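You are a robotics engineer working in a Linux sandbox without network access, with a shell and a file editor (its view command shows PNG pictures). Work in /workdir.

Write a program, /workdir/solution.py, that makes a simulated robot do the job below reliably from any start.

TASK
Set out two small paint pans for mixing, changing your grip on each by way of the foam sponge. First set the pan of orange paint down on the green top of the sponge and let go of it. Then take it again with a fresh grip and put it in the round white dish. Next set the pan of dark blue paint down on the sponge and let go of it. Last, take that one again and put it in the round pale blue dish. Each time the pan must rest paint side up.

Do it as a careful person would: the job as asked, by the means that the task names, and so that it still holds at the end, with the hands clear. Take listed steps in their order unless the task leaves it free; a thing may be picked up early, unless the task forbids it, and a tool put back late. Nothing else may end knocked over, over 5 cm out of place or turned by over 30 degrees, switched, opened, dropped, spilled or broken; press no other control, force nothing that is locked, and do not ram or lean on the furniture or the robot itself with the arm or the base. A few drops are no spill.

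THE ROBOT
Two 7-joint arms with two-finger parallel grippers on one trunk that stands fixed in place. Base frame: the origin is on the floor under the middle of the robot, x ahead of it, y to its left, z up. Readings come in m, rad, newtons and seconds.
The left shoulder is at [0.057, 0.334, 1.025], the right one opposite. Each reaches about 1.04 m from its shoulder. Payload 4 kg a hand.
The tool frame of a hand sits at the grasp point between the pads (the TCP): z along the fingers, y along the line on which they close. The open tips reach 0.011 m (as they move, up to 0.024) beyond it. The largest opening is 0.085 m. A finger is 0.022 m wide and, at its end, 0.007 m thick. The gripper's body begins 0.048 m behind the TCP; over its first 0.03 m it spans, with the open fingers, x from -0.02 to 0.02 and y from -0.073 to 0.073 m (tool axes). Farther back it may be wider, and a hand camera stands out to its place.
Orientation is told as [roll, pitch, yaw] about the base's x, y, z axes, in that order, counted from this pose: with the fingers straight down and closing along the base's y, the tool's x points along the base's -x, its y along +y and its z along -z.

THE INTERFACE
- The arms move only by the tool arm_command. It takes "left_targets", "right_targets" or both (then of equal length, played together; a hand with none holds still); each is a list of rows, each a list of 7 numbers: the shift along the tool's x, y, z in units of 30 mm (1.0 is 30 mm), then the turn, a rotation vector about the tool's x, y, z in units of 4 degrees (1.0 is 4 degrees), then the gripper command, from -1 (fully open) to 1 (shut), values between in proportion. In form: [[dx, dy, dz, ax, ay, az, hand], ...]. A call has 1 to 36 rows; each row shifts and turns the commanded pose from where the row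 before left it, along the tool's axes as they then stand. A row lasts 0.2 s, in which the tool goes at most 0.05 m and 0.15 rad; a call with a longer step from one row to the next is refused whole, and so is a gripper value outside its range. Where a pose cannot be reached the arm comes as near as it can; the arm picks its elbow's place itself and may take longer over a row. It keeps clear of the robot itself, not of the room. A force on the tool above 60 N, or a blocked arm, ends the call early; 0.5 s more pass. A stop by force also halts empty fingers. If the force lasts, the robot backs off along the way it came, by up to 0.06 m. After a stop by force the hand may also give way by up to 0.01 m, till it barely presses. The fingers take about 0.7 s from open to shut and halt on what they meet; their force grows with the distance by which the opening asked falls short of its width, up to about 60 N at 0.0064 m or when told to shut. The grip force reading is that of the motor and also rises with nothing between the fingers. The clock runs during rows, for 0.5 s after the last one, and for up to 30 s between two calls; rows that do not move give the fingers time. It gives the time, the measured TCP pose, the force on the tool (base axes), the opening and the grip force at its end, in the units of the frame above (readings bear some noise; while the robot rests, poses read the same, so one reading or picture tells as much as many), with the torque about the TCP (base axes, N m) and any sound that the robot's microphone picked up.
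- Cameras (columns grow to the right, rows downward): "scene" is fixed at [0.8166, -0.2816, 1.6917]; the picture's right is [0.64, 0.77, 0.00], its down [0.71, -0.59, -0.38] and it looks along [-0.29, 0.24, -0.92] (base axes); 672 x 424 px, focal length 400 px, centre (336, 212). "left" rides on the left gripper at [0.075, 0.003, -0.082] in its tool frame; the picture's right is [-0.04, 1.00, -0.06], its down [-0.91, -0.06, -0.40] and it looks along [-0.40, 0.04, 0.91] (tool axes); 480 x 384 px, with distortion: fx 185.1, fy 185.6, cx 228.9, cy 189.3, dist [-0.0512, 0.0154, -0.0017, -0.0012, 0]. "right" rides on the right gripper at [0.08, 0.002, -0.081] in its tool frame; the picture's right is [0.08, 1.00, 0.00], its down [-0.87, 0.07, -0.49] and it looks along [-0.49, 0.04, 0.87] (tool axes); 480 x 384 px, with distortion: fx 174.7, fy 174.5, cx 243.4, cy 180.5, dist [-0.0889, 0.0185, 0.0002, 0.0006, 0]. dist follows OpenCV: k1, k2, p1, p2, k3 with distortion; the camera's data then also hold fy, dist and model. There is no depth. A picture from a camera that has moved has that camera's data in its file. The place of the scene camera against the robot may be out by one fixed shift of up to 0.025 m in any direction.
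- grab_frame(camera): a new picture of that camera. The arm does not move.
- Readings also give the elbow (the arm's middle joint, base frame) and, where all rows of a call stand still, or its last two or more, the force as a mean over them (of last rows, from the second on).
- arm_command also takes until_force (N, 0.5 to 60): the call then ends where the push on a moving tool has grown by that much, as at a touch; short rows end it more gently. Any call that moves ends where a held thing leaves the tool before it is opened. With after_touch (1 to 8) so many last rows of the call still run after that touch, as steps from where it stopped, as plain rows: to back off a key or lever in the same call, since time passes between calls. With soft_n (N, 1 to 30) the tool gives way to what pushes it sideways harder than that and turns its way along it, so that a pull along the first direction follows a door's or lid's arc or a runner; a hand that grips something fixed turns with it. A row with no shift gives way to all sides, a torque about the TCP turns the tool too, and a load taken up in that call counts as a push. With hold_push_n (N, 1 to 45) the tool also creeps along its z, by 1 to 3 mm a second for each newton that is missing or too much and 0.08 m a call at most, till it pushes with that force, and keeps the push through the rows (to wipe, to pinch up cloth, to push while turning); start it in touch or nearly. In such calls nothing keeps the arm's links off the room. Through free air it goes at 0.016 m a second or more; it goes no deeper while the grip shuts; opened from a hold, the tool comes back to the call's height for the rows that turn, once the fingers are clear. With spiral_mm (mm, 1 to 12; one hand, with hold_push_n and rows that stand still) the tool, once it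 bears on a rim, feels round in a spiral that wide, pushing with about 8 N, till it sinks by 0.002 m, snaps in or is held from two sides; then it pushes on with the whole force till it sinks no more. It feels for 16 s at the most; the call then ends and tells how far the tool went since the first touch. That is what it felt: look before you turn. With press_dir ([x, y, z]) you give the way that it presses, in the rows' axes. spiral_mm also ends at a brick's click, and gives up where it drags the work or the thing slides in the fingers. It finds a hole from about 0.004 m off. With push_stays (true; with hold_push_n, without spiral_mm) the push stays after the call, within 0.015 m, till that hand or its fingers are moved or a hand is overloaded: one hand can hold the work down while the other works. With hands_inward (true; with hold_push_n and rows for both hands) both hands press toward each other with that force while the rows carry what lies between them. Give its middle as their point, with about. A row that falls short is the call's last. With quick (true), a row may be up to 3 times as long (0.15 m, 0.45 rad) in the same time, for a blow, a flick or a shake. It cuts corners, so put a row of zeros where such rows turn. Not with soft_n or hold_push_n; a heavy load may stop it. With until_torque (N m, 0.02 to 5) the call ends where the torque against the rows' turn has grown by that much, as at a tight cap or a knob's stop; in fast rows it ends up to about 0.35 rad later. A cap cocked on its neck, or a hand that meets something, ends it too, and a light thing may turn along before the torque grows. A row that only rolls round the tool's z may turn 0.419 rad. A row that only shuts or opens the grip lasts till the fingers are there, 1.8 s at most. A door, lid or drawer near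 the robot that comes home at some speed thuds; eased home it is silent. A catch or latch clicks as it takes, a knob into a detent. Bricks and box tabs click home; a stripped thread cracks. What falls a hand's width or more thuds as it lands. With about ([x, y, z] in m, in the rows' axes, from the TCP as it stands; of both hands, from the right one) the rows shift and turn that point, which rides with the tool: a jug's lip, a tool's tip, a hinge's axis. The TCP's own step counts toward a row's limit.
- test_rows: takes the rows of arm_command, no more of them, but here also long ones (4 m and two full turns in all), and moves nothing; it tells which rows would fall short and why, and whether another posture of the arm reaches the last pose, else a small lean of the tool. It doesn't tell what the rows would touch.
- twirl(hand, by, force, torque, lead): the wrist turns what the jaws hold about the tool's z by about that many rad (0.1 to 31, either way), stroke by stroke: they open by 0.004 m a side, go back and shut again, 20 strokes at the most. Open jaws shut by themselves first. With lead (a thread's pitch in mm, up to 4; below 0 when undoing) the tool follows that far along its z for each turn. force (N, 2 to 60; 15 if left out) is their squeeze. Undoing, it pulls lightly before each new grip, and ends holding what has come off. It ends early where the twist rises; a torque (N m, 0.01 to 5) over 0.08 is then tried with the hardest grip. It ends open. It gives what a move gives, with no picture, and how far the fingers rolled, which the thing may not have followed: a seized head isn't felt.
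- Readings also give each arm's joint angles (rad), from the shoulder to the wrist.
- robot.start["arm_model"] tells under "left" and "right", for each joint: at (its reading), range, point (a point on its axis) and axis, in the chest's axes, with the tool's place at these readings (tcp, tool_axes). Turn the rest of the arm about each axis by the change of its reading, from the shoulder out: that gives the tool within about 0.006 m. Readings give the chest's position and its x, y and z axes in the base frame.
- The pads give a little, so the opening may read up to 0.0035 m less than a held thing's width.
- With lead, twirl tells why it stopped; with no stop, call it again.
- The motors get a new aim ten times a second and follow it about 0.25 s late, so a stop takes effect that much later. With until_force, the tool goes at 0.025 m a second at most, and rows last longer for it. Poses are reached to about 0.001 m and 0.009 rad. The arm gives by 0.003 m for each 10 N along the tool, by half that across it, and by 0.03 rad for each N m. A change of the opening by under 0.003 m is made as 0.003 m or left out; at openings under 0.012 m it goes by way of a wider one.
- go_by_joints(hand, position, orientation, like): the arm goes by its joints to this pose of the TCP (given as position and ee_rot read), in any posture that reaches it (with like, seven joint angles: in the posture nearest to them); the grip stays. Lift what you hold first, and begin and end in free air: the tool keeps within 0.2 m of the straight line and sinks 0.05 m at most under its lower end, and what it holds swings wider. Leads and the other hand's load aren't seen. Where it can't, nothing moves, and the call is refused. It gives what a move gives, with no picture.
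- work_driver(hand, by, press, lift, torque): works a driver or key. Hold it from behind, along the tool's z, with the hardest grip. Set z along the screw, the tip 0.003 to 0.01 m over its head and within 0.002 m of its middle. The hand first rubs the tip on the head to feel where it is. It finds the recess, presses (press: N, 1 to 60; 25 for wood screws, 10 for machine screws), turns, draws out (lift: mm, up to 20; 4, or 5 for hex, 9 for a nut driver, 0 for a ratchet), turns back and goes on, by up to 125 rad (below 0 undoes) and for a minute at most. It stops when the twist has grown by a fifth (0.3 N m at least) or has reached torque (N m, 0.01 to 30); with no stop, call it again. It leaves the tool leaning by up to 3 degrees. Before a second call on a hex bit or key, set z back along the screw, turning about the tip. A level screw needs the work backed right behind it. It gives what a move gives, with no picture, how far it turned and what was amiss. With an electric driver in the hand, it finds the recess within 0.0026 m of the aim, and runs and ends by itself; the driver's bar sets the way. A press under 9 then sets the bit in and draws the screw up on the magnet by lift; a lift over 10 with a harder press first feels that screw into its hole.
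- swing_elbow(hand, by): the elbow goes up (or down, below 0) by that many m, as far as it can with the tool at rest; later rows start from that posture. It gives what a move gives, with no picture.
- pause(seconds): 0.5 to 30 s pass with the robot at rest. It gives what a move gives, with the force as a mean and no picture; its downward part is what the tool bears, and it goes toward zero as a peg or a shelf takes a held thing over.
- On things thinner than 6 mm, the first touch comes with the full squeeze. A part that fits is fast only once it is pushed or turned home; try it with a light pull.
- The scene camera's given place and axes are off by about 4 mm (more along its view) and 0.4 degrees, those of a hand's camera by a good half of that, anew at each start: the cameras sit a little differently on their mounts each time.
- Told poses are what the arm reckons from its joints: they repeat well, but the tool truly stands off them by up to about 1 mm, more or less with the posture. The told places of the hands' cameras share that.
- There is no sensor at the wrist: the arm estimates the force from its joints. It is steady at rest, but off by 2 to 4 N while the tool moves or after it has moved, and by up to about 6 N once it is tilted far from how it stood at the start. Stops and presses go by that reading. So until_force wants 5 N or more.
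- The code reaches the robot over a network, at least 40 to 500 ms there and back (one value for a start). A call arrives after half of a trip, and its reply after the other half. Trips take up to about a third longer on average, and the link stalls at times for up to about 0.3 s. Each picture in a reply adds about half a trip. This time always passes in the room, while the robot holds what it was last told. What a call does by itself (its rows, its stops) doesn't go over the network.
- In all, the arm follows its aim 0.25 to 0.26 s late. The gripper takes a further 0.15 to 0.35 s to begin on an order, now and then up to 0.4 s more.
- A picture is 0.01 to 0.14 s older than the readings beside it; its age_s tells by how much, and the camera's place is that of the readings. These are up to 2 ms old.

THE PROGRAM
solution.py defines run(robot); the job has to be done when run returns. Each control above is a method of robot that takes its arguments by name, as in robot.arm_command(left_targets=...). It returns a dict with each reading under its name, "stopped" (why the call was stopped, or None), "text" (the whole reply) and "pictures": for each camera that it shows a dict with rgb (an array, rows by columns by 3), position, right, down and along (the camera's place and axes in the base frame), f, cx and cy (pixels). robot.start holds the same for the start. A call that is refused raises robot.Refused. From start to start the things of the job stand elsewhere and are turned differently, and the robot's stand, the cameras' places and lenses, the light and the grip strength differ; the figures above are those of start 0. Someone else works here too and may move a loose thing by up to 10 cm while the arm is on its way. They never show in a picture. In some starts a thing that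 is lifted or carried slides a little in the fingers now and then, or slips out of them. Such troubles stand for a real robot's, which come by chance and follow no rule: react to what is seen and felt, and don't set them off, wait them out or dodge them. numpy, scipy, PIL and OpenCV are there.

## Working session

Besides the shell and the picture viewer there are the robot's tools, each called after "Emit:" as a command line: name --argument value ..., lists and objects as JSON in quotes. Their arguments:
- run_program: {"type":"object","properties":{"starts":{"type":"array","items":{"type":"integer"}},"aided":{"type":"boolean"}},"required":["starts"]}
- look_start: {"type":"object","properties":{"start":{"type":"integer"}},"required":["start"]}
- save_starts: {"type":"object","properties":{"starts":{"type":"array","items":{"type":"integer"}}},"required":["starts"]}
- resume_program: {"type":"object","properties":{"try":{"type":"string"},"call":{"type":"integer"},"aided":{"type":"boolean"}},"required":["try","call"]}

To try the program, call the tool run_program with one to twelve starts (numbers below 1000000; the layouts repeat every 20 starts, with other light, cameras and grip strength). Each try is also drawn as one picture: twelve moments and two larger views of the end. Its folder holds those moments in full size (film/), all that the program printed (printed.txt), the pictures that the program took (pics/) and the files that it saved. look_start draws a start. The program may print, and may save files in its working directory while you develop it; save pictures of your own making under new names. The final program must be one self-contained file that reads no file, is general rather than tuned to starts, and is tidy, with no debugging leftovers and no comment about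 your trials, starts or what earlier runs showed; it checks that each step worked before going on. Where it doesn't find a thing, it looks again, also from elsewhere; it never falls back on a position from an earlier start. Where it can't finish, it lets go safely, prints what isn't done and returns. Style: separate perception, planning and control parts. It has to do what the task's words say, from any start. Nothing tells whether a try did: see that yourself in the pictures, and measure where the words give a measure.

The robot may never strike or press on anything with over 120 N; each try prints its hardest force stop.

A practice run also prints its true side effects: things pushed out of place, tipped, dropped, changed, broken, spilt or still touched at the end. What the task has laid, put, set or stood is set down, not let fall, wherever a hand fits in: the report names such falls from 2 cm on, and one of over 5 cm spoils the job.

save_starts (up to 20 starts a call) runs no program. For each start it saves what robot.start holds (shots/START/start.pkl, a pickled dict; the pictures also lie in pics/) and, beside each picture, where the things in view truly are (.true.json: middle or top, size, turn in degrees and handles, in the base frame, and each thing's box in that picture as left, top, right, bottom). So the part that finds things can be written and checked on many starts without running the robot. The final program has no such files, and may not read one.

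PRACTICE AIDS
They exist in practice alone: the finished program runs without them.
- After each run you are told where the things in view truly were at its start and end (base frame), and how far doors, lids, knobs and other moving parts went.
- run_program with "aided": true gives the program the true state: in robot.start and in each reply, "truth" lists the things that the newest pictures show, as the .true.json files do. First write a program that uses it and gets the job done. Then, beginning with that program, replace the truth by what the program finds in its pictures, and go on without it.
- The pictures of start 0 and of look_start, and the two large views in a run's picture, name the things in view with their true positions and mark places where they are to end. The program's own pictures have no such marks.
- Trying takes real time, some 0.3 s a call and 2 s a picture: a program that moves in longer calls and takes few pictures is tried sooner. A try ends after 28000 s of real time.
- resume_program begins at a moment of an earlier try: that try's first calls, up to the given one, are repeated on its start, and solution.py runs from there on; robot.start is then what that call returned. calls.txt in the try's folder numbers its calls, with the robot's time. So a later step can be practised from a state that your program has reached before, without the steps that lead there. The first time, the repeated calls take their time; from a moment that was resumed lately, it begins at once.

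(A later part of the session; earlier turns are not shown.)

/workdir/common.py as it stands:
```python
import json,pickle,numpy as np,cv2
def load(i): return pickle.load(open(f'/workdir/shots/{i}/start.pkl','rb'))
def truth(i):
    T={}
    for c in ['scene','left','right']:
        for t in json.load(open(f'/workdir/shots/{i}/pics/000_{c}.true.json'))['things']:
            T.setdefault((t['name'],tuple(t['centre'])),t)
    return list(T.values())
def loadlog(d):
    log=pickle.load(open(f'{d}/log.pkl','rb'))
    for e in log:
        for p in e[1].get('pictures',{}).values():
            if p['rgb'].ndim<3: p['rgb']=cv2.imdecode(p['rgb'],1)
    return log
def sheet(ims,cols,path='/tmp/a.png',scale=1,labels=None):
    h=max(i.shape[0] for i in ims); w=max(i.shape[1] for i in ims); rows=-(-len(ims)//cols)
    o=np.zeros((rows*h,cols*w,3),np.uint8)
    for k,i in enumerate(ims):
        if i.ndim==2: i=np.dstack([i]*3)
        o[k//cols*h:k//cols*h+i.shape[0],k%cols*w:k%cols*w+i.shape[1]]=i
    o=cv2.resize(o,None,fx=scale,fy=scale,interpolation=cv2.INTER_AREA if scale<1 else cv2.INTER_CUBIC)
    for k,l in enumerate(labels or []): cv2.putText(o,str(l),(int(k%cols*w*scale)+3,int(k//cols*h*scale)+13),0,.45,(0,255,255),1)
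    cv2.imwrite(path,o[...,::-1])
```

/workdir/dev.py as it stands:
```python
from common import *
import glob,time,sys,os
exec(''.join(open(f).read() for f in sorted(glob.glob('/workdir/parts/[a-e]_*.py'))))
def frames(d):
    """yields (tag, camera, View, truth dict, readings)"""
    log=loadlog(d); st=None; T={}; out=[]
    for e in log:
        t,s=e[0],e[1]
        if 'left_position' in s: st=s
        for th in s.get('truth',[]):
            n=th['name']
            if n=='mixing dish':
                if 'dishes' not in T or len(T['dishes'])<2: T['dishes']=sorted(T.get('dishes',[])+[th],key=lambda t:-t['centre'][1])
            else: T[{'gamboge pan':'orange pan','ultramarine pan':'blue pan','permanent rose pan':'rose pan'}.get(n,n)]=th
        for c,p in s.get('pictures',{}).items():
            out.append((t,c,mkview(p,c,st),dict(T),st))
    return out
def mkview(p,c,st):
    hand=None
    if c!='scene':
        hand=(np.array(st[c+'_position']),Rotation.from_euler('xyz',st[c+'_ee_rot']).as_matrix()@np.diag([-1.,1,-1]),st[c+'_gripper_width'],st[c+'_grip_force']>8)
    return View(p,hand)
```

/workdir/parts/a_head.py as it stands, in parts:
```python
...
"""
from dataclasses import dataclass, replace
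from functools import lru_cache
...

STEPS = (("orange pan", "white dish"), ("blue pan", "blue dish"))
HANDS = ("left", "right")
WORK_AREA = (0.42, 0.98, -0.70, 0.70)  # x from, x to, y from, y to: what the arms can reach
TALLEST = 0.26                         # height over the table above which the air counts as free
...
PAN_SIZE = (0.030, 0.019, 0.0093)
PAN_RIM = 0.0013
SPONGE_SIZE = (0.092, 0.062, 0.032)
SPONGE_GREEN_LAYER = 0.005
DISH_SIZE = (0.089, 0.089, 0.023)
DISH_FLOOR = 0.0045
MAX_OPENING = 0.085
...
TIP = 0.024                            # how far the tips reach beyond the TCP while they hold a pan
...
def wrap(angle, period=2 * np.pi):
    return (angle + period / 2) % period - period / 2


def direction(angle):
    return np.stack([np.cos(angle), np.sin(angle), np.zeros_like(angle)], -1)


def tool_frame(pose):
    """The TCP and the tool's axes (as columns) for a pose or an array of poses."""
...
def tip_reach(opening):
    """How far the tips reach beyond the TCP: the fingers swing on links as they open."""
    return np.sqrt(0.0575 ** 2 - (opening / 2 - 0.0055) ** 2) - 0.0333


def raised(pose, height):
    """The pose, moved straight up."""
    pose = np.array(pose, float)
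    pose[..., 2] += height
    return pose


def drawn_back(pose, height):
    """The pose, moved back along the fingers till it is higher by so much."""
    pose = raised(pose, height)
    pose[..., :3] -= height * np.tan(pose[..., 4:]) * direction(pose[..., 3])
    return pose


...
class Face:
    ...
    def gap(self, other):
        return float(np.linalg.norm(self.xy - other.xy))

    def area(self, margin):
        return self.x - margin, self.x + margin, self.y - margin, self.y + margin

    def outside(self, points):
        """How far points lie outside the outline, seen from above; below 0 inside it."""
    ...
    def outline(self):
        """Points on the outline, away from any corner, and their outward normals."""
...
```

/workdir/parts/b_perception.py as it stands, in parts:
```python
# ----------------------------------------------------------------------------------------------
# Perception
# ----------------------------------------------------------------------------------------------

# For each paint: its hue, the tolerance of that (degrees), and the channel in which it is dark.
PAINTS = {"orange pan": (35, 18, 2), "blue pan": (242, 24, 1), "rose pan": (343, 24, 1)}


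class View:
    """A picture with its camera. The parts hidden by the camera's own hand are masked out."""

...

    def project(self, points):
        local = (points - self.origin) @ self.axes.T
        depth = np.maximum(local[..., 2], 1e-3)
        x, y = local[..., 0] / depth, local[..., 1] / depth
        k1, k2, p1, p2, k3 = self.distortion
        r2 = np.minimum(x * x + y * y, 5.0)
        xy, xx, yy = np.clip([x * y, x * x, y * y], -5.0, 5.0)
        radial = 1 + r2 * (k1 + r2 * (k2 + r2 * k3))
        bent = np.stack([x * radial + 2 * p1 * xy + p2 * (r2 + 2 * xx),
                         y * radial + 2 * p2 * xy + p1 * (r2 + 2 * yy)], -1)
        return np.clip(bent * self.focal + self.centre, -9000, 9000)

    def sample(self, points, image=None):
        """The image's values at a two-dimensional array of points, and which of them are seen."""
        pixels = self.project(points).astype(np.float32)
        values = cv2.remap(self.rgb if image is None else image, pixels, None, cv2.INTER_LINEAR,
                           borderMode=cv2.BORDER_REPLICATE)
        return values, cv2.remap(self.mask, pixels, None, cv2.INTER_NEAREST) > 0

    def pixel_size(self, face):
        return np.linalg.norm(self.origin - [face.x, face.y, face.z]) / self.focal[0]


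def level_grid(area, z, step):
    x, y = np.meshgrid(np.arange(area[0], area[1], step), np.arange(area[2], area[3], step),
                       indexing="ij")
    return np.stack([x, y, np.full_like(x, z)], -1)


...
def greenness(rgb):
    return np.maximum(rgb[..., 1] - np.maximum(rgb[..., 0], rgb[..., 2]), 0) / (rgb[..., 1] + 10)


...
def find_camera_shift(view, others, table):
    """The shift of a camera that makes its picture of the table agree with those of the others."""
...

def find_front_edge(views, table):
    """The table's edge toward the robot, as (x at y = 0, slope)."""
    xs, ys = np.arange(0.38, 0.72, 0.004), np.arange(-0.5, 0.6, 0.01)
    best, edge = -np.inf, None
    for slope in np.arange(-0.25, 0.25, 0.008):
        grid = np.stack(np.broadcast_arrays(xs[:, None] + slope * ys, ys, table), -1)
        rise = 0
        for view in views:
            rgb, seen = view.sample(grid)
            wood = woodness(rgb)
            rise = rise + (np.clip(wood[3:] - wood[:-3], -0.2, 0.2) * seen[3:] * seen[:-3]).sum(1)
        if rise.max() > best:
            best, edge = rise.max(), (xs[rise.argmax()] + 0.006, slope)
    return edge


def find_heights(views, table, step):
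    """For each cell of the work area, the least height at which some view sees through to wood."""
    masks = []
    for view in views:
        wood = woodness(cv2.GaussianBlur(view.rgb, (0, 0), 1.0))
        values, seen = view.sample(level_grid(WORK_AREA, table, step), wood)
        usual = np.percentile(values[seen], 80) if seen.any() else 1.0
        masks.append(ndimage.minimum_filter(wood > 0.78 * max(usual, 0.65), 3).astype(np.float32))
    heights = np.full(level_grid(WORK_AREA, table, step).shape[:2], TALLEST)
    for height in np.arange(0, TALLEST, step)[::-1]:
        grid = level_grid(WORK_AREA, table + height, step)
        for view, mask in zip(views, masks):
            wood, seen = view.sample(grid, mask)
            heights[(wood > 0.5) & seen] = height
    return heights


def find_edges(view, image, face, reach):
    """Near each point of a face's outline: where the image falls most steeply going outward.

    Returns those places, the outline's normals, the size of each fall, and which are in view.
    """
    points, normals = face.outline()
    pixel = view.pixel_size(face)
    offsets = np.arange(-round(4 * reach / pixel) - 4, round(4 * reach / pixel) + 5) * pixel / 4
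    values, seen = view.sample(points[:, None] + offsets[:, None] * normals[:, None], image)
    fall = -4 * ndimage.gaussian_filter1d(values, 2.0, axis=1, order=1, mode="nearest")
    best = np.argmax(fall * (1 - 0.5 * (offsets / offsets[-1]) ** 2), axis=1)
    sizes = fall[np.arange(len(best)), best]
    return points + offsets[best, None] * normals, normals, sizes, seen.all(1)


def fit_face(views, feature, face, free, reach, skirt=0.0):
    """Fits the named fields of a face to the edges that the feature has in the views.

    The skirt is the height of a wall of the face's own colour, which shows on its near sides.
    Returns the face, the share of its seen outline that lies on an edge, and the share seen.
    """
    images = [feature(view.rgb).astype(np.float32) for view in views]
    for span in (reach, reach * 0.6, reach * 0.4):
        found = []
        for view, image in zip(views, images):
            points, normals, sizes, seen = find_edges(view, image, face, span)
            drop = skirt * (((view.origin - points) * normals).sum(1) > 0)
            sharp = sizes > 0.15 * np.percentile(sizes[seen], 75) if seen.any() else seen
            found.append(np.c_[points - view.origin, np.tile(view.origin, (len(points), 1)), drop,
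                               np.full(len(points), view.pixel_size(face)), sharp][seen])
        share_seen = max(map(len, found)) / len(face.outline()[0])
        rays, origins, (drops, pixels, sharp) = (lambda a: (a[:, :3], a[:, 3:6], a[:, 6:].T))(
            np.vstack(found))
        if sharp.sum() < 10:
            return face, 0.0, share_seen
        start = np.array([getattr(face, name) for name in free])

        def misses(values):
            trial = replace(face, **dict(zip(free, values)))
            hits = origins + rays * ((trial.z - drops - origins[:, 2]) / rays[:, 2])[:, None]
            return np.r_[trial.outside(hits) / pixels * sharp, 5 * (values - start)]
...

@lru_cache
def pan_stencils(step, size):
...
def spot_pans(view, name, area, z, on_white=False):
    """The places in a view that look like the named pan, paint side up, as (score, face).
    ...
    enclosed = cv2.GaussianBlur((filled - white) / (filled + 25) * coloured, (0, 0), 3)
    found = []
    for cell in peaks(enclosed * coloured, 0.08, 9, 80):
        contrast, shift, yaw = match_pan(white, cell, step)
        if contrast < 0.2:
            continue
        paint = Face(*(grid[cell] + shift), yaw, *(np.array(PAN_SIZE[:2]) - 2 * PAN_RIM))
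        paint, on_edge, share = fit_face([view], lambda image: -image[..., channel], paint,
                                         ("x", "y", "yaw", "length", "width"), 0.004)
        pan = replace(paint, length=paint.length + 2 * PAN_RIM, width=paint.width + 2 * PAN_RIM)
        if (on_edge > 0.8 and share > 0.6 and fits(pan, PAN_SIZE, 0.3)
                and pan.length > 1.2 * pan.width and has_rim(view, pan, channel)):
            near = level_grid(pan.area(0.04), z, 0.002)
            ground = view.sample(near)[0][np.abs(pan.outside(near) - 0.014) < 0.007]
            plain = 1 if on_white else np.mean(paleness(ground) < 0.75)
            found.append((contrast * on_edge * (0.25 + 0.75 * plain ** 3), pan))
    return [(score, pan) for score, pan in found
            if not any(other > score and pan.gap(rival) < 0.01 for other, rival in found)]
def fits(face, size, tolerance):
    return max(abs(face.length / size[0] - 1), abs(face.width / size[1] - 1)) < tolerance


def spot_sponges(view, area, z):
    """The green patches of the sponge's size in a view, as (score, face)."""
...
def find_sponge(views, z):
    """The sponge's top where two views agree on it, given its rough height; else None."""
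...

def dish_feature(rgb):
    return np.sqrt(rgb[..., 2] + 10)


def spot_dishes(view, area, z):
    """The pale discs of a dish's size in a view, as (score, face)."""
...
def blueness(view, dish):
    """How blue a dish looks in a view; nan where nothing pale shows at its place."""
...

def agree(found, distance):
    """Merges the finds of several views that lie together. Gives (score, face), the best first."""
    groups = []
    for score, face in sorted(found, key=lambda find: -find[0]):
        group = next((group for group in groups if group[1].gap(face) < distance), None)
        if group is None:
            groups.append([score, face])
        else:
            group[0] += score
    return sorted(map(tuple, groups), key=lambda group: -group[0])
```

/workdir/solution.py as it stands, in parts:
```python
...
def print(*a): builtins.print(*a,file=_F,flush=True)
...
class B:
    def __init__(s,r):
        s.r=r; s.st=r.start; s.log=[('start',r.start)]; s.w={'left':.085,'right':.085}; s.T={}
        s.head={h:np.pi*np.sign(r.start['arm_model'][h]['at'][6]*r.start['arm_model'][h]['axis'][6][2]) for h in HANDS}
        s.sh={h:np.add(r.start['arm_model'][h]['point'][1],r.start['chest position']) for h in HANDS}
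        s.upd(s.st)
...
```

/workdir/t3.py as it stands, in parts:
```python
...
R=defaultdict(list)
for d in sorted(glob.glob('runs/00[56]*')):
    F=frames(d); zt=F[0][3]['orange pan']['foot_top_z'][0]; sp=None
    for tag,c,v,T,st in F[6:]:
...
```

View /tmp/a.png

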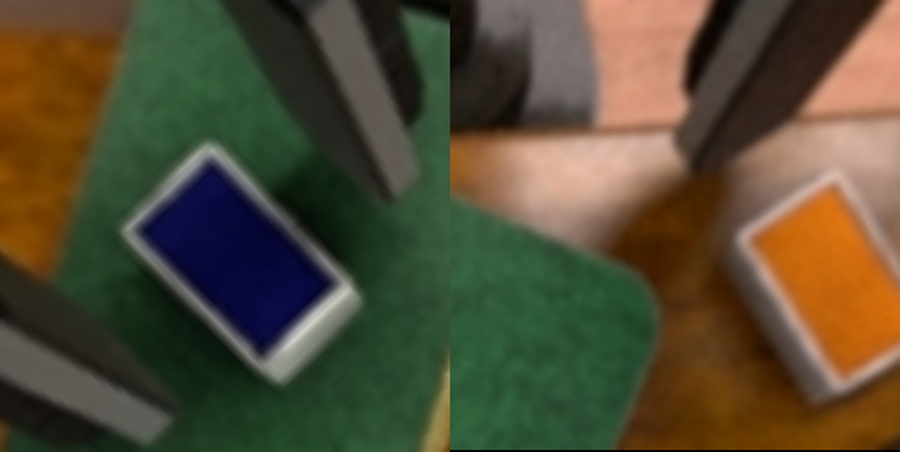

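```bash
cd /workdir && python3 - <<'EOF'
s=open('parts/b_perception.py').read()
a=s.index('def find_edges('); b=s.index('@lru_cache')
new='''def find_edges(view, image, face, reach):
    """Near each point of a face's outline: where the image falls most steeply going outward.

    Returns those places, which of them are in view, and which are in view and clear edges.
    """
    points, normals = face.outline()
    pixel = view.pixel_size(face)
    offsets = np.arange(-round(4 * reach / pixel) - 4, round(4 * reach / pixel) + 5) * pixel / 4
    values, seen = view.sample(points[:, None] + offsets[:, None] * normals[:, None], image)
    fall = -ndimage.gaussian_filter1d(values, 2.0, axis=1, order=1, mode="nearest")
    best = np.argmax(fall * (1 - 0.5 * (offsets / offsets[-1]) ** 2), axis=1)
    sizes, seen = fall[np.arange(len(best)), best], seen.all(1)
    clear = seen & (sizes > 0.15 * np.percentile(sizes[seen], 75)) if seen.any() else seen
    return points + offsets[best, None] * normals, seen, clear


def fit_face(views, feature, face, free, reach, skirt=0.0):
    """Fits the named fields of a face to the edges that the feature has in the views.

    The skirt is the height of a wall of the face's own colour, which shows on its near sides.
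    Returns the face, the share of its seen outline that lies on an edge, and the share seen.
    """
    images = [feature(view.rgb).astype(np.float32) for view in views]
    origins = np.array([[view.origin] for view in views])
    pixels = np.array([[view.pixel_size(face)] for view in views])
    for span in (reach, reach * 0.6, reach * 0.4):
        edges, seen, clear = map(np.array, zip(*[find_edges(view, image, face, span)
                                                 for view, image in zip(views, images)]))
        if clear.sum() < 10:
            return face, 0.0, 0.0
        rays = (edges - origins) / (edges - origins)[..., 2:]
        drops = skirt * ((rays * face.outline()[1]).sum(-1) > 0)
        start = np.array([getattr(face, name) for name in free])

        def misses(values):
            trial = replace(face, **dict(zip(free, values)))
            points, normals = trial.outline()
            hits = origins + rays * (trial.z - drops - origins[..., 2])[..., None]
            off = ((hits - points) * normals).sum(-1) / pixels * clear
            return np.r_[off.ravel(), 5 * (values - start)]

        fit = least_squares(misses, start, loss="cauchy", f_scale=0.7, x_scale="jac", max_nfev=20)
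        face = replace(face, **dict(zip(free, map(float, fit.x))))
    close = np.abs(fit.fun[:clear.size].reshape(clear.shape)) < np.maximum(0.8, 0.0012 / pixels)
    return face, float((close & clear).sum() / seen.sum()), float(seen.mean(1).max())


'''
s=s[:a]+new+s[b:]
s+='''

class Layout:
    """What has been found so far: the table, the things of the job, and how high others stand."""

    def __init__(self, table):
        self.table = table
        self.edge = None
        self.scene_shift = np.zeros(3)
        self.things = {}
        self.heights = None
        self.disproved = []

    def set_table(self, height):
        self.things = {name: replace(face, z=face.z + height - self.table)
                       for name, face in self.things.items()}
        self.table = height

    def support(self, xy):
        """The name of what lies under a place."""
        return next((name for name in SUPPORTS
                     if name in self.things and self.things[name].outside(xy) < 0), "table")

    def level(self, support):
        """The height at which a pan rests on a support."""
        if support == "sponge":
            return self.things[support].z
        return self.table + DISH_FLOOR * (support != "table")

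    def survey(self, hand_views, scene_views, earlier_views=()):
        """Searches the whole work area. Returns the names of the things found."""
        sponge = find_sponge(hand_views, self.table + SPONGE_SIZE[2])
        if self.edge is None:
            if sponge is None:
                return set()
            sponge = fit_face(hand_views, greenness, sponge, ("z",) + OUTLINE, 0.008,
                              SPONGE_GREEN_LAYER)[0]
            self.table = sponge.z - sponge_height(sponge)
            self.scene_shift = find_camera_shift(scene_views[0], hand_views, self.table)
        views = hand_views + [view.shifted(self.scene_shift) for view in scene_views]
        self.edge = self.edge or find_front_edge(views, self.table)
        self.heights = find_heights(views + list(earlier_views), self.table)
        found = find_dishes(views, self.table + DISH_SIZE[2])
        if sponge is not None:
            found["sponge"] = replace(sponge, z=self.table + sponge_height(sponge))
        self.things.update(found)
        for name in PAINTS:
            spotted = [(score * 0.3 ** sum(pan.gap(place) < 0.02 for other, place in self.disproved
                                           if other == name), pan)
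                       for view in views for score, pan in self._spot_pans(view, name, WORK_AREA)]
            score, pan = max(spotted, key=lambda find: find[0], default=(0, None))
            if score > 0.1:
                found[name] = self.things[name] = pan
        return set(found)

    def track(self, view, name):
        """Looks for a thing at and around its last place. Returns whether it was seen."""
        if name not in self.things:
            return False
        if name in PAINTS:
            face = self._track_pan(view, name)
        else:
            face = self._track_sponge(view) if name == "sponge" else self._track_dish(view, name)
        self.things[name] = face or self.things[name]
        return face is not None

    def _spot_pans(self, view, name, area):
        found = []
        for support in ["table"] + [other for other in SUPPORTS if other in self.things]:
            region = area if support == "table" else self.things[support].area(0.06)
            spotted = spot_pans(view, name, region, self.level(support) + PAN_SIZE[2],
                                on_white=support in DISHES)
            found += [(score + 0.2 * (support != "table"), pan) for score, pan in spotted
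                      if self.support(pan.xy) == support]
        return found

    def _track_pan(self, view, name):
        last = self.things[name]
        spotted = [(score + 0.3 * (pan.gap(last) < 0.02), pan)
                   for score, pan in self._spot_pans(view, name, last.area(STRAY + 0.02))]
        score, pan = max(spotted, key=lambda find: find[0], default=(0, None))
        return pan if score > 0.3 else None

    def _track_sponge(self, view):
        last = self.things["sponge"]
        spotted = [face for _, face in spot_sponges(view, last.area(STRAY + 0.06), last.z)]
        for guess in sorted(spotted, key=last.gap) + [last]:
            guess = replace(last, x=guess.x, y=guess.y, yaw=guess.yaw)
            guess = fit_face([view], greenness, guess, OUTLINE[:3], 0.012, SPONGE_GREEN_LAYER)[0]
            face, on_edge, share = fit_face([view], greenness, guess, OUTLINE, 0.006,
                                            SPONGE_GREEN_LAYER)
            grid = level_grid(face.area(0.06), face.z, 0.003)
            rgb, seen = view.sample(grid)
            inside = rgb[seen & (face.outside(grid) < -0.003)]
            if (on_edge > 0.6 and share > 0.35 and fits(face, (last.length, last.width), 0.15)
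                    and np.mean(greenness(inside) > 0.1) > 0.5):
                return face if share > 0.9 else guess
        return None

    def _track_dish(self, view, name):
        last = self.things[name]
        other = self.things[DISHES[name == DISHES[0]]]
        spotted = [face for _, face in spot_dishes(view, last.area(STRAY + 0.06), last.z)
                   if face.gap(last) < STRAY and face.gap(other) > 0.05]
        return min(spotted, key=last.gap, default=None)
'''
s=s.replace('''def agree(found''','''def find_dishes(views, z):
    """The two dishes by name, where several views agree on them; else nothing."""
    spotted = agree([find for view in views for find in spot_dishes(view, WORK_AREA, z)], 0.03)
    dishes = [face for score, face in spotted[:2] if score > 1.1]
    if len(dishes) < 2:
        return {}
    bluer = np.nansum([blueness(view, dishes[1]) - blueness(view, dishes[0]) for view in views])
    return dict(zip(DISHES, dishes if bluer > 0 else dishes[::-1])) if abs(bluer) > 0.04 else {}


def agree(found''')
s=s.replace('''def dish_feature(''','''def sponge_height(sponge):
    return sponge.length * SPONGE_SIZE[2] / SPONGE_SIZE[0]


def dish_feature(''')
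s=s.replace('''    def project(self, points):''','''    def shifted(self, shift):
        view = copy(self)
        view.origin = self.origin + shift
        return view

    def project(self, points):''')
a=s.index('def find_heights('); b=s.index('def find_edges(')
s=s[:a]+s[a:b].replace('(views, table, step)','(views, table)').replace('step','CELL')+s[b:]
s=s.replace('''paint,
                                         ("x", "y", "yaw", "length", "width"), 0.004)''','''paint,
                                         OUTLINE, 0.004)''')
s=s.replace('''(343, 24, 1)}
''','''(343, 24, 1)}
OUTLINE = ("x", "y", "yaw", "length", "width")
STRAY = 0.13  # how far from its last place a thing is looked for before the whole table is
CELL = 0.01   # the grid of the height map
''')
open('parts/b_perception.py','w').write(s)
s=open('parts/a_head.py').read()
s=s.replace('from dataclasses','from copy import copy\nfrom dataclasses')
s=s.replace('''HANDS = ''','''DISHES = ("white dish", "blue dish")
SUPPORTS = ("sponge",) + DISHES
HANDS = ''').replace('(0.092, 0.062, 0.032)','(0.091, 0.061, 0.032)')
s=s.replace('''

# ----------------------------------------------------------------------------------------------
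# Geometry''','''

class Hitch(Exception):
    """A step has not worked out, and may be tried again."""


class Failure(Exception):
    """The job cannot be finished."""


# ----------------------------------------------------------------------------------------------
# Geometry''')
open('parts/a_head.py','w').write(s)
EOF
cat > parts/c_planning.py <<'EOF'


# ----------------------------------------------------------------------------------------------
# Planning
# ----------------------------------------------------------------------------------------------

HOVER = 0.10        # height of the tips over a pan for the first close look
GRIP_LEVEL = 0.0015  # height of the tips over the pan's foot
SPARE = 0.022       # how much wider than the pan the fingers open, where there is room
LEAST_SPARE = 0.012
WRIST = 0.31        # distance of the wrist behind the TCP
REACH = 0.718       # distance of the wrist from the shoulder with the elbow still well bent
MAX_ROLL = 2.5      # how far the last joint turns the camera from the outward direction
HEADINGS = np.radians(np.arange(-150, 151, 15))
LEANS = np.radians([0, 8, 15, 22, 30, 38, 45])

# Balls that enclose the hand, its camera and the wrist: centres in the tool frame, and radii.
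HAND_BALLS = np.array([
    [0, 0.02, 0.01, 0.016], [0, 0.03, -0.012, 0.016], [0, 0.042, -0.04, 0.02],
    [0, -0.02, 0.01, 0.016], [0, -0.03, -0.012, 0.016], [0, -0.042, -0.04, 0.02],
    [0, 0.05, -0.065, 0.022], [0.058, 0.03, -0.152, 0.02], [0.08, 0, -0.102, 0.026],
    [0, -0.05, -0.065, 0.022], [0.058, -0.03, -0.152, 0.02], [-0.035, 0, -0.1, 0.027],
    [0, 0, -0.11, 0.043], [0, 0, -0.16, 0.045], [0, 0, -0.21, 0.047], [0, 0, -0.26, 0.05],
    [0, 0, -0.31, 0.06]])

# Points on a finger's outside: across the pad, outward from the pad, and back from the tip.
FINGER_POINTS = np.array([[across * wide, out, back] for across in (-1, 0, 1) for wide, out, back
                          in ((0.011, 0.0, 0.0), (0.011, 0.008, 0.0), (0.013, 0.015, 0.02),
                              (0.019, 0.032, 0.038))])

# Poses of the left hand, with heights over the table. Those of the right are their mirror images.
PARK = (0.50, 0.36, 0.28, 0.0, 0.26)
LOOKOUTS = ((0.62, 0.26, 0.28, 0.0, 0.26), (0.50, 0.17, 0.28, 0.0, 0.2),
            (0.62, 0.42, 0.28, -0.8, 0.3))


def station(hand, pose, table):
    side = 1 if hand == "left" else -1
    return raised(np.multiply(pose, [1, side, 1, side, 1]), table)


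def pose_table(point, headings, leans):
    """The poses at a point for all leans (first index) and headings (second index)."""
    return np.stack(np.broadcast_arrays(*point, headings, np.reshape(leans, (-1, 1))), -1)


@dataclass(frozen=True)
class Grip:
    """How a pan is taken (endwise: by its two ends), and the heading meant for setting it down."""
    hand: str
    endwise: bool
    heading: float
    lean: float
    spare: float
    end_heading: float

    def span(self, pan):
        return pan.length if self.endwise else pan.width

    def pose(self, pan):
        heading = self.heading + wrap(pan.yaw + self.endwise * np.pi / 2 - self.heading, np.pi)
        return np.array([pan.x, pan.y, pan.z - PAN_SIZE[2] + GRIP_LEVEL, heading, self.lean])


class Planner:
    """Chooses grips and routes that are within reach and keep clear of what is on the table."""

    def __init__(self, layout, shoulders):
        self.layout, self.shoulders = layout, shoulders
        self.carry_height = layout.level("sponge") + 0.014
        cells = level_grid(WORK_AREA, layout.table, CELL)
        heights = layout.heights * (layout.heights > 0.025) * (self._inland(cells) > 0.03)
        for face in layout.things.values():
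            heights[face.outside(cells) < np.where(heights < 0.08, 0.035, 0.005)] = 0
        solid = np.arange(0, TALLEST + 0.12, CELL) < heights[..., None]
        self.distances = np.ones(solid.shape)
        if solid.any():
            self.distances = ndimage.distance_transform_edt(~solid, CELL) - 0.015

    def _inland(self, points):
        """How far points lie behind the table's front edge."""
        return points[..., 0] - self.layout.edge[0] - self.layout.edge[1] * points[..., 1]

    def _cost(self, hand, poses):
        """How awkward poses are for the arm, and how near they bring it to other things."""
        tcp, axes = tool_frame(poses)
        wrist = tcp - WRIST * axes[..., 2] - self.shoulders[hand]
        reach = np.linalg.norm(wrist, axis=-1)
        roll = np.abs(poses[..., 3] - np.arctan2(wrist[..., 1], wrist[..., 0]))
        crossed = poses[..., 1] * np.sign(self.shoulders[hand][1]) < -0.15
        balls = tcp[..., None, :] + HAND_BALLS[:, :3] @ np.swapaxes(axes, -1, -2)
        cells = (balls - [WORK_AREA[0], WORK_AREA[2], self.layout.table]) / CELL
        gaps = ndimage.map_coordinates(self.distances, np.moveaxis(cells, -1, 0), order=1,
                                       mode="nearest") - HAND_BALLS[:, 3]
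        return (1e6 * ((reach > REACH) | (roll > MAX_ROLL) | crossed) + 0.3 * roll ** 2
                + (np.maximum(reach - REACH + 0.04, 0) / 0.03) ** 2
                + (np.maximum(0.025 - gaps.min(-1), 0) / 0.01) ** 2)

    def _site_cost(self, hand, poses):
        """The cost of coming down to poses and lifting a pan from them."""
        lifted = raised(poses, self.carry_height - poses[..., 2])
        way = np.stack([poses, lifted, drawn_back(poses, HOVER / 2), drawn_back(poses, HOVER)])
        return self._cost(hand, way).max(0) + ((poses[..., 4] - 0.05) / 0.3) ** 2

    def _finger_room(self, name, poses, openings):
        """The gap that the open fingers leave to the low things around a pan."""
        tcp, axes = tool_frame(poses)
        across, out, back = FINGER_POINTS.T
        local = np.concatenate([np.stack(np.broadcast_arrays(
            across, side * (openings[:, None] / 2 + out), TIP - back), -1) for side in (-1, 1)], 1)
        points = tcp[..., None, :] + local @ np.swapaxes(axes, -1, -2)
        support = self.layout.support(self.layout.things[name].xy)
        room = np.ones(poses.shape[:-1])
        for other, face in self.layout.things.items():
            beside, above = face.outside(points), points[..., 2] - face.z
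            if other == support and other in DISHES:
                room = np.minimum(room, np.maximum(above / 2 - beside, above).min(-1))
            elif other not in (name, support):
                room = np.minimum(room, np.maximum(beside, above).min(-1))
        return room

    def _resting_point(self, support):
        return (*self.layout.things[support].xy, self.layout.level(support) + GRIP_LEVEL)

    def _grips(self, name, pan, goal, former):
        """The grips that can bring a pan to a goal, as (cost, grip), the best first."""
        headings, endwise = wrap(pan.yaw + np.arange(4) * np.pi / 2), np.arange(4) % 2 == 1
        starts = pose_table((pan.x, pan.y, pan.z - PAN_SIZE[2] + GRIP_LEVEL), headings, LEANS)
        ends = pose_table(self._resting_point(goal), HEADINGS, LEANS)
        room = self._finger_room(name, starts, np.where(endwise, pan.length, pan.width) + SPARE)
        options = []
        for hand in HANDS:
            taking = self._site_cost(hand, starts) + (np.maximum(0.008 - room, 0) / 0.003) ** 2
            taking += endwise * (1.0 if goal in DISHES else 0.2)
            if former is not None and former.hand == hand:
                taking += 6.0 * (endwise == former.endwise)
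            costs = (taking[:, :, None] + self._site_cost(hand, ends)[:, None, :]
                     + 0.2 * np.abs(HEADINGS - headings[:, None]))
            for side, end in np.argwhere(costs.min(0) < 1e6):
                lean = costs[:, side, end].argmin()
                spare = np.clip(SPARE + 2 * (room[lean, side] - 0.005), LEAST_SPARE, SPARE)
                options.append((costs[lean, side, end], Grip(hand, endwise[side], headings[side],
                                                             LEANS[lean], spare, HEADINGS[end])))
        return sorted(options, key=lambda option: option[0])

    def grip(self, name, goal, former=None, then=None):
        """The best grip: unlike the former one, and leaving the pan well placed for going on."""
        pan = self.layout.things[name]

        def total(option):
            cost, grip = option
            if then is None:
                return cost
            x, y, z = self._resting_point(goal)
            placed = replace(pan, x=x, y=y, z=z - GRIP_LEVEL + PAN_SIZE[2],
                             yaw=grip.end_heading + grip.endwise * np.pi / 2)
            return cost + min((c for c, _ in self._grips(name, placed, then, grip)), default=1e3)

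        options = self._grips(name, pan, goal, former)[:40]
        if not options:
            raise Hitch(f"no hand reaches both the {name} and the {goal}")
        return min(options, key=total)[1]

    def landing(self, grip, goal):
        """The pose in which the held pan rests in the middle of the goal."""
        poses = pose_table(self._resting_point(goal), HEADINGS, grip.lean)[0]
        costs = self._site_cost(grip.hand, poses) + 3 * np.abs(HEADINGS - grip.end_heading)
        if costs.min() >= 1e6:
            raise Hitch(f"the {goal} is out of reach with this grip")
        return poses[costs.argmin()]

    def route(self, hand, start, end, loaded):
        """Poses that lead from start to end. A pan is kept low, and over the bare table."""
        sideways = direction(np.arctan2(*(end - start)[1::-1]) + np.pi / 2)[:2]
        routes = []
        for part, aside, up, turn in product((0.5, 0.25, 0.0), np.arange(-5, 6) * 0.03,
                                             (0.0, 0.05, 0.12, 0.2), np.arange(-2, 3) * 0.7):
            detour, share = np.r_[aside * sideways, up, turn, 0.0], part * (end - start)
            routes.append([start, start + share + detour, end - share + detour, end])
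        routes = np.array(routes)
        legs = np.diff(routes, axis=1)
        poses = routes[:, :-1, None] + legs[:, :, None] * np.linspace(0.1, 1, 10)[:, None]
        costs = 1 + self._cost(hand, poses)
        if loaded:
            costs += np.maximum(poses[..., 2] - self.carry_height, 0) / 0.004
            costs += np.clip((0.035 - self._inland(poses)) / 0.01, 0, 4) ** 2
            costs += sum(self.layout.things[dish].outside(poses) < 0.015 for dish in DISHES)
        lengths = np.linalg.norm(legs * [1, 1, 1, 0.08, 0.08], axis=-1)
        return routes[(costs.mean(-1) * lengths).sum(-1).argmin(), 1:]
EOF
cat > parts/d_control.py <<'EOF'


# ----------------------------------------------------------------------------------------------
# Control
# ----------------------------------------------------------------------------------------------

FAST, CARRY, SLOW, FEEL = 0.035, 0.02, 0.012, 0.0013  # distances per row
TURN_PER_ROW = 0.13
MAX_ROWS = 36
TOUCH_FORCE = 6.0


class Arms:
    """Moves the hands through poses, works their fingers and takes pictures."""

    def __init__(self, robot):
        self.robot, self.readings = robot, robot.start
        self.openings = dict.fromkeys(HANDS, MAX_OPENING)
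        self.shoulders, self.headings = {}, {}
        for hand in HANDS:
            model = robot.start["arm_model"][hand]
            self.shoulders[hand] = np.add(model["point"][1], robot.start["chest position"])
            # Headings are counted so that going to 0 unwinds the last joint.
            self.headings[hand] = np.pi * np.sign(model["at"][6] * model["axis"][6][2])

    def frame(self, hand):
        turn = Rotation.from_euler("xyz", self.readings[f"{hand}_ee_rot"]).as_matrix()
        return np.array(self.readings[f"{hand}_position"]), turn @ np.diag([-1.0, 1.0, -1.0])

    def pose(self, hand):
        tcp, axes = self.frame(hand)
        last = self.headings[hand]
        heading = last + wrap(np.arctan2(axes[0, 1], -axes[1, 1]) - last)
        lean = np.arctan2(axes[2, 0], -axes[2, 2])
        return np.r_[tcp - tool_frame([0, 0, 0, heading, lean])[0], heading, lean]

    def width(self, hand):
        return self.readings[f"{hand}_gripper_width"]

    def holding(self, hand):
        return (self.readings[f"{hand}_grip_force"] > 6
                and self.width(hand) > self.openings[hand] + 0.0005)

    def view(self, camera, picture):
        if camera not in HANDS:
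            return View(picture)
        return View(picture, (*self.frame(camera), self.width(camera), self.holding(camera)))

    def look(self, camera):
        return self.view(camera, self.robot.grab_frame(camera=camera)["pictures"][camera])

    def _steps(self, hand, way, speed):
        steps = [self.pose(hand)]
        for pose in way:
            change = pose - steps[-1]
            count = max(np.linalg.norm(change[:3]) / speed,
                        np.linalg.norm(change[3:]) / TURN_PER_ROW)
            steps.extend(np.linspace(steps[-1], pose, int(np.ceil(count - 1e-6)) + 1)[1:])
        return steps[1:] or steps

    def _row(self, hand, shift=(0, 0, 0), turn=(0, 0, 0)):
        fingers = 1 - 2 * self.openings[hand] / MAX_OPENING
        return np.r_[np.divide(shift, 0.03), np.degrees(turn) / 4, fingers].tolist()

    def _rows(self, hand, steps):
        tcp, axes = self.frame(hand)
        rows = []
        for next_tcp, next_axes in map(tool_frame, steps):
            rows.append(self._row(hand, axes.T @ (next_tcp - tcp),
                                  Rotation.from_matrix(axes.T @ next_axes).as_rotvec()))
            tcp, axes = next_tcp, next_axes
        return rows

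    def _play(self, ways, speed, **options):
        """Takes each hand through its poses. Returns why the robot stopped early, or None."""
        steps = {hand: self._steps(hand, way, speed) for hand, way in ways.items()}
        count = max(map(len, steps.values()))
        for first in range(0, count, MAX_ROWS):
            parts = {hand: (own + own[-1:] * count)[first:min(first + MAX_ROWS, count)]
                     for hand, own in steps.items()}
            rows = {f"{hand}_targets": self._rows(hand, part) for hand, part in parts.items()}
            self.readings = self.robot.arm_command(**rows, **options)
            for hand, part in parts.items():
                passed = np.array(part)[:, 3]
                self.headings[hand] = (passed.min() + passed.max()) / 2
                self.headings[hand] = self.pose(hand)[3]
            if self.readings["stopped"]:
                return self.readings["stopped"]
            for hand, part in parts.items():
                if np.any(np.abs(self.pose(hand) - part[-1]) > [0.01, 0.01, 0.01, 0.08, 0.08]):
                    raise Hitch(f"the {hand} hand fell short of its pose")
        return None

    def move(self, ways, speed):
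        stopped = self._play(ways, speed)
        if stopped:
            raise Hitch(stopped)

    def lower(self, hand, pose):
        """Goes slowly to a pose. Returns whether the hand met something on the way."""
        return self._play({hand: [pose]}, FEEL, until_force=TOUCH_FORCE) is not None

    def touch_down(self, hand, pose):
        """Goes down toward a pose till it bears on something hard, twice at the same height."""
        height = np.inf
        for _ in range(6):
            if not self.lower(hand, pose):
                break
            if height - self.pose(hand)[2] < 0.0015:
                return
            height = self.pose(hand)[2]
        raise Hitch("no firm ground was felt")

    def tip_height(self, hand):
        pose = self.pose(hand)
        return pose[2] + (TIP - tip_reach(self.width(hand))) * np.cos(pose[4])

    def set_opening(self, hand, opening):
        self.openings[hand] = opening
        self.readings = self.robot.arm_command(**{f"{hand}_targets": [self._row(hand)]})

    def grasp(self, hand, span):
        """Shuts the fingers gently on a thing of about that span. Returns whether they hold it."""
        for squeeze in (0.0035, 0.0065):
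            self.set_opening(hand, max(span - squeeze, 0.012))
            if self.holding(hand):
                return abs(self.width(hand) - span) < 0.005
        return False
EOF
cat > parts/e_job.py <<'EOF'


# ----------------------------------------------------------------------------------------------
# The job
# ----------------------------------------------------------------------------------------------

ATTEMPTS = 10  # for each step


class Job:
    """Does the steps in their order, checks each, and tries again where one goes wrong."""

    def __init__(self, robot):
        self.arms = Arms(robot)
        self.start_views = {camera: self.arms.view(camera, picture)
                            for camera, picture in robot.start["pictures"].items()}
        table = min(self.arms.pose(hand)[2] for hand in HANDS) - 0.2
        sponge = find_sponge(list(self.start_views.values()), table + SPONGE_SIZE[2])
        self.layout = Layout(table if sponge is None else sponge.z - SPONGE_SIZE[2])
        self.hand = HANDS[0]
        self.taken_from = None
        self.open_steps = [(pan, goal) for pan, dish in STEPS for goal in ("sponge", dish)]

    def do(self):
        self.survey(SUPPORTS + tuple(pan for pan, _ in STEPS))
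        for pan, dish in STEPS:
            grip = self.bring(pan, "sponge", then=dish)
            self.bring(pan, dish, former=grip)
        for _ in range(3):
            self.park(self.hand)
            self.find(DISHES + tuple(pan for pan, _ in STEPS))
            self.open_steps = [step for step in STEPS if not self.rests(*step)]
            if not self.open_steps:
                return
            self.bring(*self.open_steps[0])

    def planner(self):
        return Planner(self.layout, self.arms.shoulders)

    def rests(self, name, support):
        return self.layout.things[support].outside(self.layout.things[name].xy) < -0.015

    def look(self, camera):
        view = self.arms.look(camera)
        return view if camera in HANDS else view.shifted(self.layout.scene_shift)

    def survey(self, names):
        """Looks over the whole table, from one lookout after another, till the things are found."""
        earlier, self.start_views = self.start_views, {}
        hand_views, scene_views = [], [earlier.pop("scene")] if earlier else []
        for lookout in LOOKOUTS:
            ways = {}
            for hand in HANDS:
                here, there = self.arms.pose(hand), station(hand, lookout, self.layout.table)
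                if self.layout.edge is None:
                    ways[hand] = [np.r_[here[:2], there[2], (here[3:] + there[3:]) / 2], there]
                else:
                    ways[hand] = self.planner().route(hand, here, there, loaded=False)
                self.arms.openings[hand] = MAX_OPENING
            self.arms.move(ways, FAST)
            hand_views += [self.arms.look(hand) for hand in HANDS]
            scene_views.append(self.arms.look("scene"))
            missing = set(names) - self.layout.survey(hand_views, scene_views, earlier.values())
            if not missing:
                return
        raise Failure("not found: " + ", ".join(sorted(missing)))

    def spot(self, names):
        """Looks for things with one camera after another. Returns those that none of them shows."""
        for camera in (self.hand, "scene", HANDS[self.hand == HANDS[0]]):
            if names:
                view = self.look(camera)
                names = [name for name in names if not self.layout.track(view, name)]
        return names

    def find(self, names):
        missing = self.spot(names)
        if missing:
            self.survey(missing)

    def travel(self, hand, pose):
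        loaded = self.arms.holding(hand)
        route = self.planner().route(hand, self.arms.pose(hand), pose, loaded)
        self.arms.move({hand: route}, CARRY if loaded else FAST)

    def park(self, hand):
        pose = station(hand, PARK, self.layout.table)
        if np.linalg.norm((self.arms.pose(hand) - pose)[:3]) > 0.03:
            self.travel(hand, pose)

    def bring(self, name, goal, former=None, then=None):
        """Sets a pan down on a goal and lets go of it. Returns the grip that did it."""
        for _ in range(ATTEMPTS):
            try:
                grip = self.planner().grip(name, goal, former, then)
                self.take(name, grip)
                self.set_down(name, self.carry(name, grip, goal))
                self.find([goal, name])
                if not self.rests(name, goal):
                    raise Hitch(f"the {name} does not rest on the {goal}")
                self.open_steps.remove((name, goal))
                return grip
            except Hitch as hitch:
                print(f"Bringing the {name} to the {goal}: {hitch}")
                self.let_go()
                self.find(SUPPORTS + (name,))
        raise Failure(f"the {name} did not get to the {goal} in {ATTEMPTS} attempts")

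    def aim(self, name, grip):
        """Looks at the pan from close by. Returns the pose for gripping it, if it is in place."""
        before, view = self.layout.things[name], self.look(self.hand)
        if not self.layout.track(view, name):
            self.layout.disproved.append((name, before))
            raise Hitch(f"the {name} is not where it was seen")
        pan = self.layout.things[name]
        if pan.gap(before) > 0.015 or abs(wrap(pan.yaw - before.yaw, np.pi)) > 0.3:
            raise Hitch(f"the {name} lies otherwise than it was seen")
        return grip.pose(pan)

    def take(self, name, grip):
        arms, layout, hand = self.arms, self.layout, grip.hand
        self.park(HANDS[hand == HANDS[0]])
        self.hand = hand
        arms.openings[hand] = grip.span(layout.things[name]) + SPARE
        self.travel(hand, drawn_back(grip.pose(layout.things[name]), HOVER))
        arms.move({hand: [raised(self.aim(name, grip), 0.028)]}, CARRY)
        pose = self.aim(name, grip)
        arms.openings[hand] = grip.span(layout.things[name]) + grip.spare
        arms.move({hand: [raised(pose, 0.022)]}, SLOW)
        support = layout.support(pose)
        if support == "sponge":
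            arms.lower(hand, pose)
        else:
            arms.touch_down(hand, raised(pose, -0.022))
            error = arms.tip_height(hand) - layout.level(support)
            layout.set_table(layout.table + error)
            arms.move({hand: [raised(pose, error + 0.001)]}, SLOW)
        pose = self.aim(name, grip)
        arms.move({hand: [pose]}, SLOW / 3)
        self.taken_from = name, pose
        if not arms.grasp(hand, grip.span(layout.things[name])):
            raise Hitch(f"the fingers did not get the {name}")

    def carry_to(self, name, pose):
        """Lifts the held pan just clear of the sponge and the dishes, and takes it over a pose."""
        here, height = self.arms.pose(self.hand), self.planner().carry_height
        try:
            if here[2] < height - 0.005:
                self.arms.move({self.hand: [raised(here, height - here[2])]}, SLOW)
            if self.arms.holding(self.hand):
                self.travel(self.hand, raised(pose, height - pose[2]))
        finally:
            x, y = self.arms.pose(self.hand)[:2]
            self.layout.things[name] = replace(self.layout.things[name], x=x, y=y)
        if not self.arms.holding(self.hand):
            raise Hitch(f"the {name} has slipped out")

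    def carry(self, name, grip, goal):
        """Takes the held pan over the goal, also if that is moved. Returns the pose to land in."""
        for _ in range(4):
            before = self.layout.things[goal]
            self.carry_to(name, self.planner().landing(grip, goal))
            if self.spot([goal]):
                raise Hitch(f"the {goal} is not where it was seen")
            if self.layout.things[goal].gap(before) < 0.012:
                return self.planner().landing(grip, goal)
        raise Hitch(f"the {goal} does not stay in one place")

    def set_down(self, name, pose):
        """Lowers the held pan, by touch except on the soft sponge, lets go and draws back."""
        arms, hand = self.arms, self.hand
        arms.move({hand: [np.r_[pose[:2], arms.pose(hand)[2], pose[3:]], raised(pose, 0.01)]}, SLOW)
        if self.layout.support(pose) == "sponge":
            arms.lower(hand, pose)
        else:
            arms.touch_down(hand, raised(pose, -0.012))
        if not arms.holding(hand):
            raise Hitch(f"the {name} has slipped out")
        self.release()

    def release(self):
        arms, hand = self.arms, self.hand
        arms.set_opening(hand, min(arms.width(hand) + LEAST_SPARE, MAX_OPENING))
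        self.draw_back()

    def draw_back(self):
        pose = self.arms.pose(self.hand)
        rise = self.layout.table + HOVER - pose[2]
        if rise > 0.02:
            self.arms.move({self.hand: [raised(pose, 0.02), drawn_back(pose, rise)]}, CARRY)

    def let_go(self):
        """Puts a held pan back where it was taken, and brings the hand clear of the table."""
        if not self.arms.holding(self.hand):
            return self.draw_back()
        name, pose = self.taken_from
        if np.linalg.norm((self.arms.pose(self.hand) - pose)[:3]) < 0.005:
            return self.release()
        try:
            self.carry_to(name, pose)
            self.set_down(name, pose)
        except Hitch:
            if self.arms.holding(self.hand):
                pose = self.arms.pose(self.hand)
                self.arms.lower(self.hand, raised(pose, self.layout.table - pose[2]))
            self.release()


def run(robot):
    job = Job(robot)
    for part in (job.do, job.let_go, lambda: job.park(job.hand)):
        try:
            part()
        except (Failure, Hitch, robot.Refused) as trouble:
            print(f"Stopped: {trouble}")
    for pan, goal in job.open_steps:
        print(f"Not done: setting the {pan} down on the {goal}")
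EOF
cat > devfoot.py <<'EOF'


import pickle as _pickle, time as _time, traceback as _tb, sys as _sys
_run = run
class _Rec:
    def __init__(s, r):
        s._r = r; s.start = r.start; s.Refused = r.Refused; s.log = [('start', r.start)]; s.f = open('out.txt', 'w')
    def say(s, *a): print(*a, file=s.f, flush=True)
    def _tag(s):
        fr = _sys._getframe(2); names = []; job = None
        while fr:
            if isinstance(fr.f_locals.get('self'), Job): names.append(fr.f_code.co_name); job = fr.f_locals['self']
            fr = fr.f_back
        return '<'.join(n for n in names if n not in ('look', 'do')), job
    def _truth(s, st):
        return [(t['name'][:4], t['centre'], t['yaw'], t['tilt']) for t in st.get('truth', []) if t['name'][:4] in ('gamb', 'ultr')]
    def arm_command(s, **k):
        st = s._r.arm_command(**k); tag, job = s._tag(); s.log.append((tag, st))
        for h in HANDS:
            if h + '_targets' in k:
                s.say(len(s.log) - 1, tag, h, 't', st['t'], 'n', len(k[h + '_targets']), st[h + '_position'], np.round(st[h + '_ee_rot'], 2), 'F', st[h + '_ft_force'], 'w', st[h + '_gripper_width'], 'gf', st[h + '_grip_force'], (st['stopped'] or '')[:70], [l for l in st['text'].split('\n') if 'reach' in l] or '', s._truth(st) or '')
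        return st
    def grab_frame(s, camera):
        st = s._r.grab_frame(camera=camera); tag, job = s._tag()
        s.log.append(('pic %s %s' % (tag, camera), st, dict(table=job.layout.table, edge=job.layout.edge, shift=job.layout.scene_shift, things={n: vars(f) for n, f in job.layout.things.items()})))
        s.say(len(s.log) - 1, 'pic', tag, camera, 'table %.4f' % job.layout.table)
        return st
    def __getattr__(s, n): return getattr(s._r, n)
def run(robot):
    rec = _Rec(robot)
    tr, gr, sv = Layout.track, Planner.grip, Layout.survey
    fm = lambda f: np.round([f.x, f.y, f.z, f.yaw, f.length, f.width], 4).tolist()
    def track(self, view, name):
        r = tr(self, view, name); rec.say('     track', name, r and fm(self.things[name])); return r
    def grip(self, *a):
        g = gr(self, *a); rec.say('PLAN', a[:2], g.hand, 'endwise' if g.endwise else 'sides', np.degrees([g.heading, g.end_heading, g.lean]).round(), round(g.spare, 3)); return g
    def survey(self, *a):
        r = sv(self, *a); rec.say('SURVEY', self.table, self.edge, self.scene_shift, {n: fm(self.things[n]) for n in r}); return r
    Layout.track, Planner.grip, Layout.survey = track, grip, survey
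    try: _run(rec)
    finally:
        Layout.track, Planner.grip, Layout.survey = tr, gr, sv
        for e in rec.log:
            for p in e[1]['pictures'].values(): p['rgb'] = cv2.imencode('.png', p['rgb'])[1]
        _pickle.dump(rec.log, open('log.pkl', 'wb'))
EOF
cat > build.sh <<'EOF'
#!/bin/bash
cd /workdir; cat parts/[a-e]_*.py > solution.py
[ "$1" = dev ] && cat devfoot.py >> solution.py
python3 -c "import solution"; awk 'length>100{print FILENAME": "FNR}' parts/*.py; wc -l solution.py
EOF
chmod +x build.sh; ./build.sh dev; df -h /workdir | tail -1; du -sh runs
cat > t8.py <<'EOF'
from dev import *
ims=[]
for d in sorted(glob.glob('runs/00[56]*')):
    F=frames(d); T=F[5][3]; zt=T['orange pan']['foot_top_z'][0]; t0=time.time(); s=F[0][4]
    st={f[1]:f[2] for f in F[:3]}; sv={f[1]:f[2] for f in F[3:6]}
    L=Layout(zt+.02); r=L.survey([sv['left'],sv['right']],[st['scene'],sv['scene']],[st['left'],st['right']]); t1=time.time()
    T['white dish'],T['blue dish']=T['dishes']
    P=Planner(L,{h:np.add(s['arm_model'][h]['point'][1],s['chest position']) for h in HANDS})
    print(d[-7:],'%.1f'%(1e3*(L.table-zt)),{n:round(1e3*np.linalg.norm(L.things[n].xy-T[n]['centre'][:2])) for n in sorted(r)},'%.1fs'%(t1-t0))
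    for pan,dish in STEPS:
        g=P.grip(pan,'sponge',None,dish); e=P.landing(g,'sponge'); old=L.things[pan]
        L.things[pan]=replace(old,x=e[0],y=e[1],z=e[2]+.008,yaw=e[3]+g.endwise*np.pi/2)
        g2=P.grip(pan,dish,g); a=g2.pose(L.things[pan]); b=P.landing(g2,dish); a[2]=b[2]=P.carry_height
        R=P.route(g2.hand,a,b,True); L.things[pan]=replace(old,x=b[0],y=b[1])
        print('    ',*[(q.hand,int(q.endwise),np.degrees([q.heading,q.end_heading,q.lean]).round().tolist(),round(float(q.spare),3)) for q in(g,g2)],np.round((R[0]+R[1]-a-b)/2,2),'%.1fs'%(time.time()-t1))
EOF
python3 t8.py; python3 t3.py | grep -E "MISS|low|over"
```

```text
1209 solution.py
/dev/vda        252G  1.9G   80G   3% /
329M	runs
_start0 -2.5 {'blue dish': 4, 'blue pan': 1, 'orange pan': 1, 'rose pan': 1, 'sponge': 1, 'white dish': 1} 5.2s
     ('left', 1, [75.0, 45.0, 0.0], 0.022) ('left', 0, [-45.0, -45.0, 22.0], 0.022) [ 0. -0.  0.  0.  0.] 0.2s
MISS runs/005_start0 pic low left orange pan
MISS runs/006_start10 pic low left blue pan
hover blue pan 27 [ 0.45  0.   -4.47 -1.93 -1.06 -2.3  -2.54] [ 0.62  0.    0.69  0.81  0.   -0.86 -1.01] [0.65 0.   2.72 3.17 1.09 0.01 0.1 ]
hover orange pan 28 [ 0.39  0.   -3.72 -1.63 -1.31 -2.24 -2.7 ] [ 0.66  0.    0.12  0.39 -0.32 -0.74 -1.13] [0.81 0.   9.74 5.09 1.04 0.17 0.38]
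low blue pan 26 [ 0.26  0.   -4.98 -1.94 -0.88 -2.28 -1.82] [ 0.48  0.    0.83  0.82 -0.06 -0.54 -0.63] [0.67 0.   4.29 2.98 1.44 1.41 0.49]
low orange pan 25 [ 0.37  0.   -2.96 -1.59 -0.86 -2.36 -1.79] [ 0.57  0.   -0.    0.36 -0.15 -0.05 -0.61] [0.67 0.39 5.33 4.55 0.95 1.58 0.68]
over dish 24 [ 0.57 -0.5  -1.51 -5.21] [ 0.61  1.52  0.57 -0.62] [0.65 4.04 2.72 3.47]
over sponge 24 [ 0.56  0.47 -3.43 -5.43 -3.3  -5.83  0.34] [ 0.92  0.56  1.64  0.62 -0.02 -0.03  0.35] [1.   0.69 5.68 3.5  2.4  5.26 0.37]Traceback (most recent call last):
  File "/workdir/t8.py", line 13, in <module>
    g2=P.grip(pan,dish,g); a=g2.pose(L.things[pan]); b=P.landing(g2,dish); a[2]=b[2]=P.carry_height
  File "<string>", line 791, in grip
dev.Hitch: no hand reaches both the blue pan and the blue dish
```

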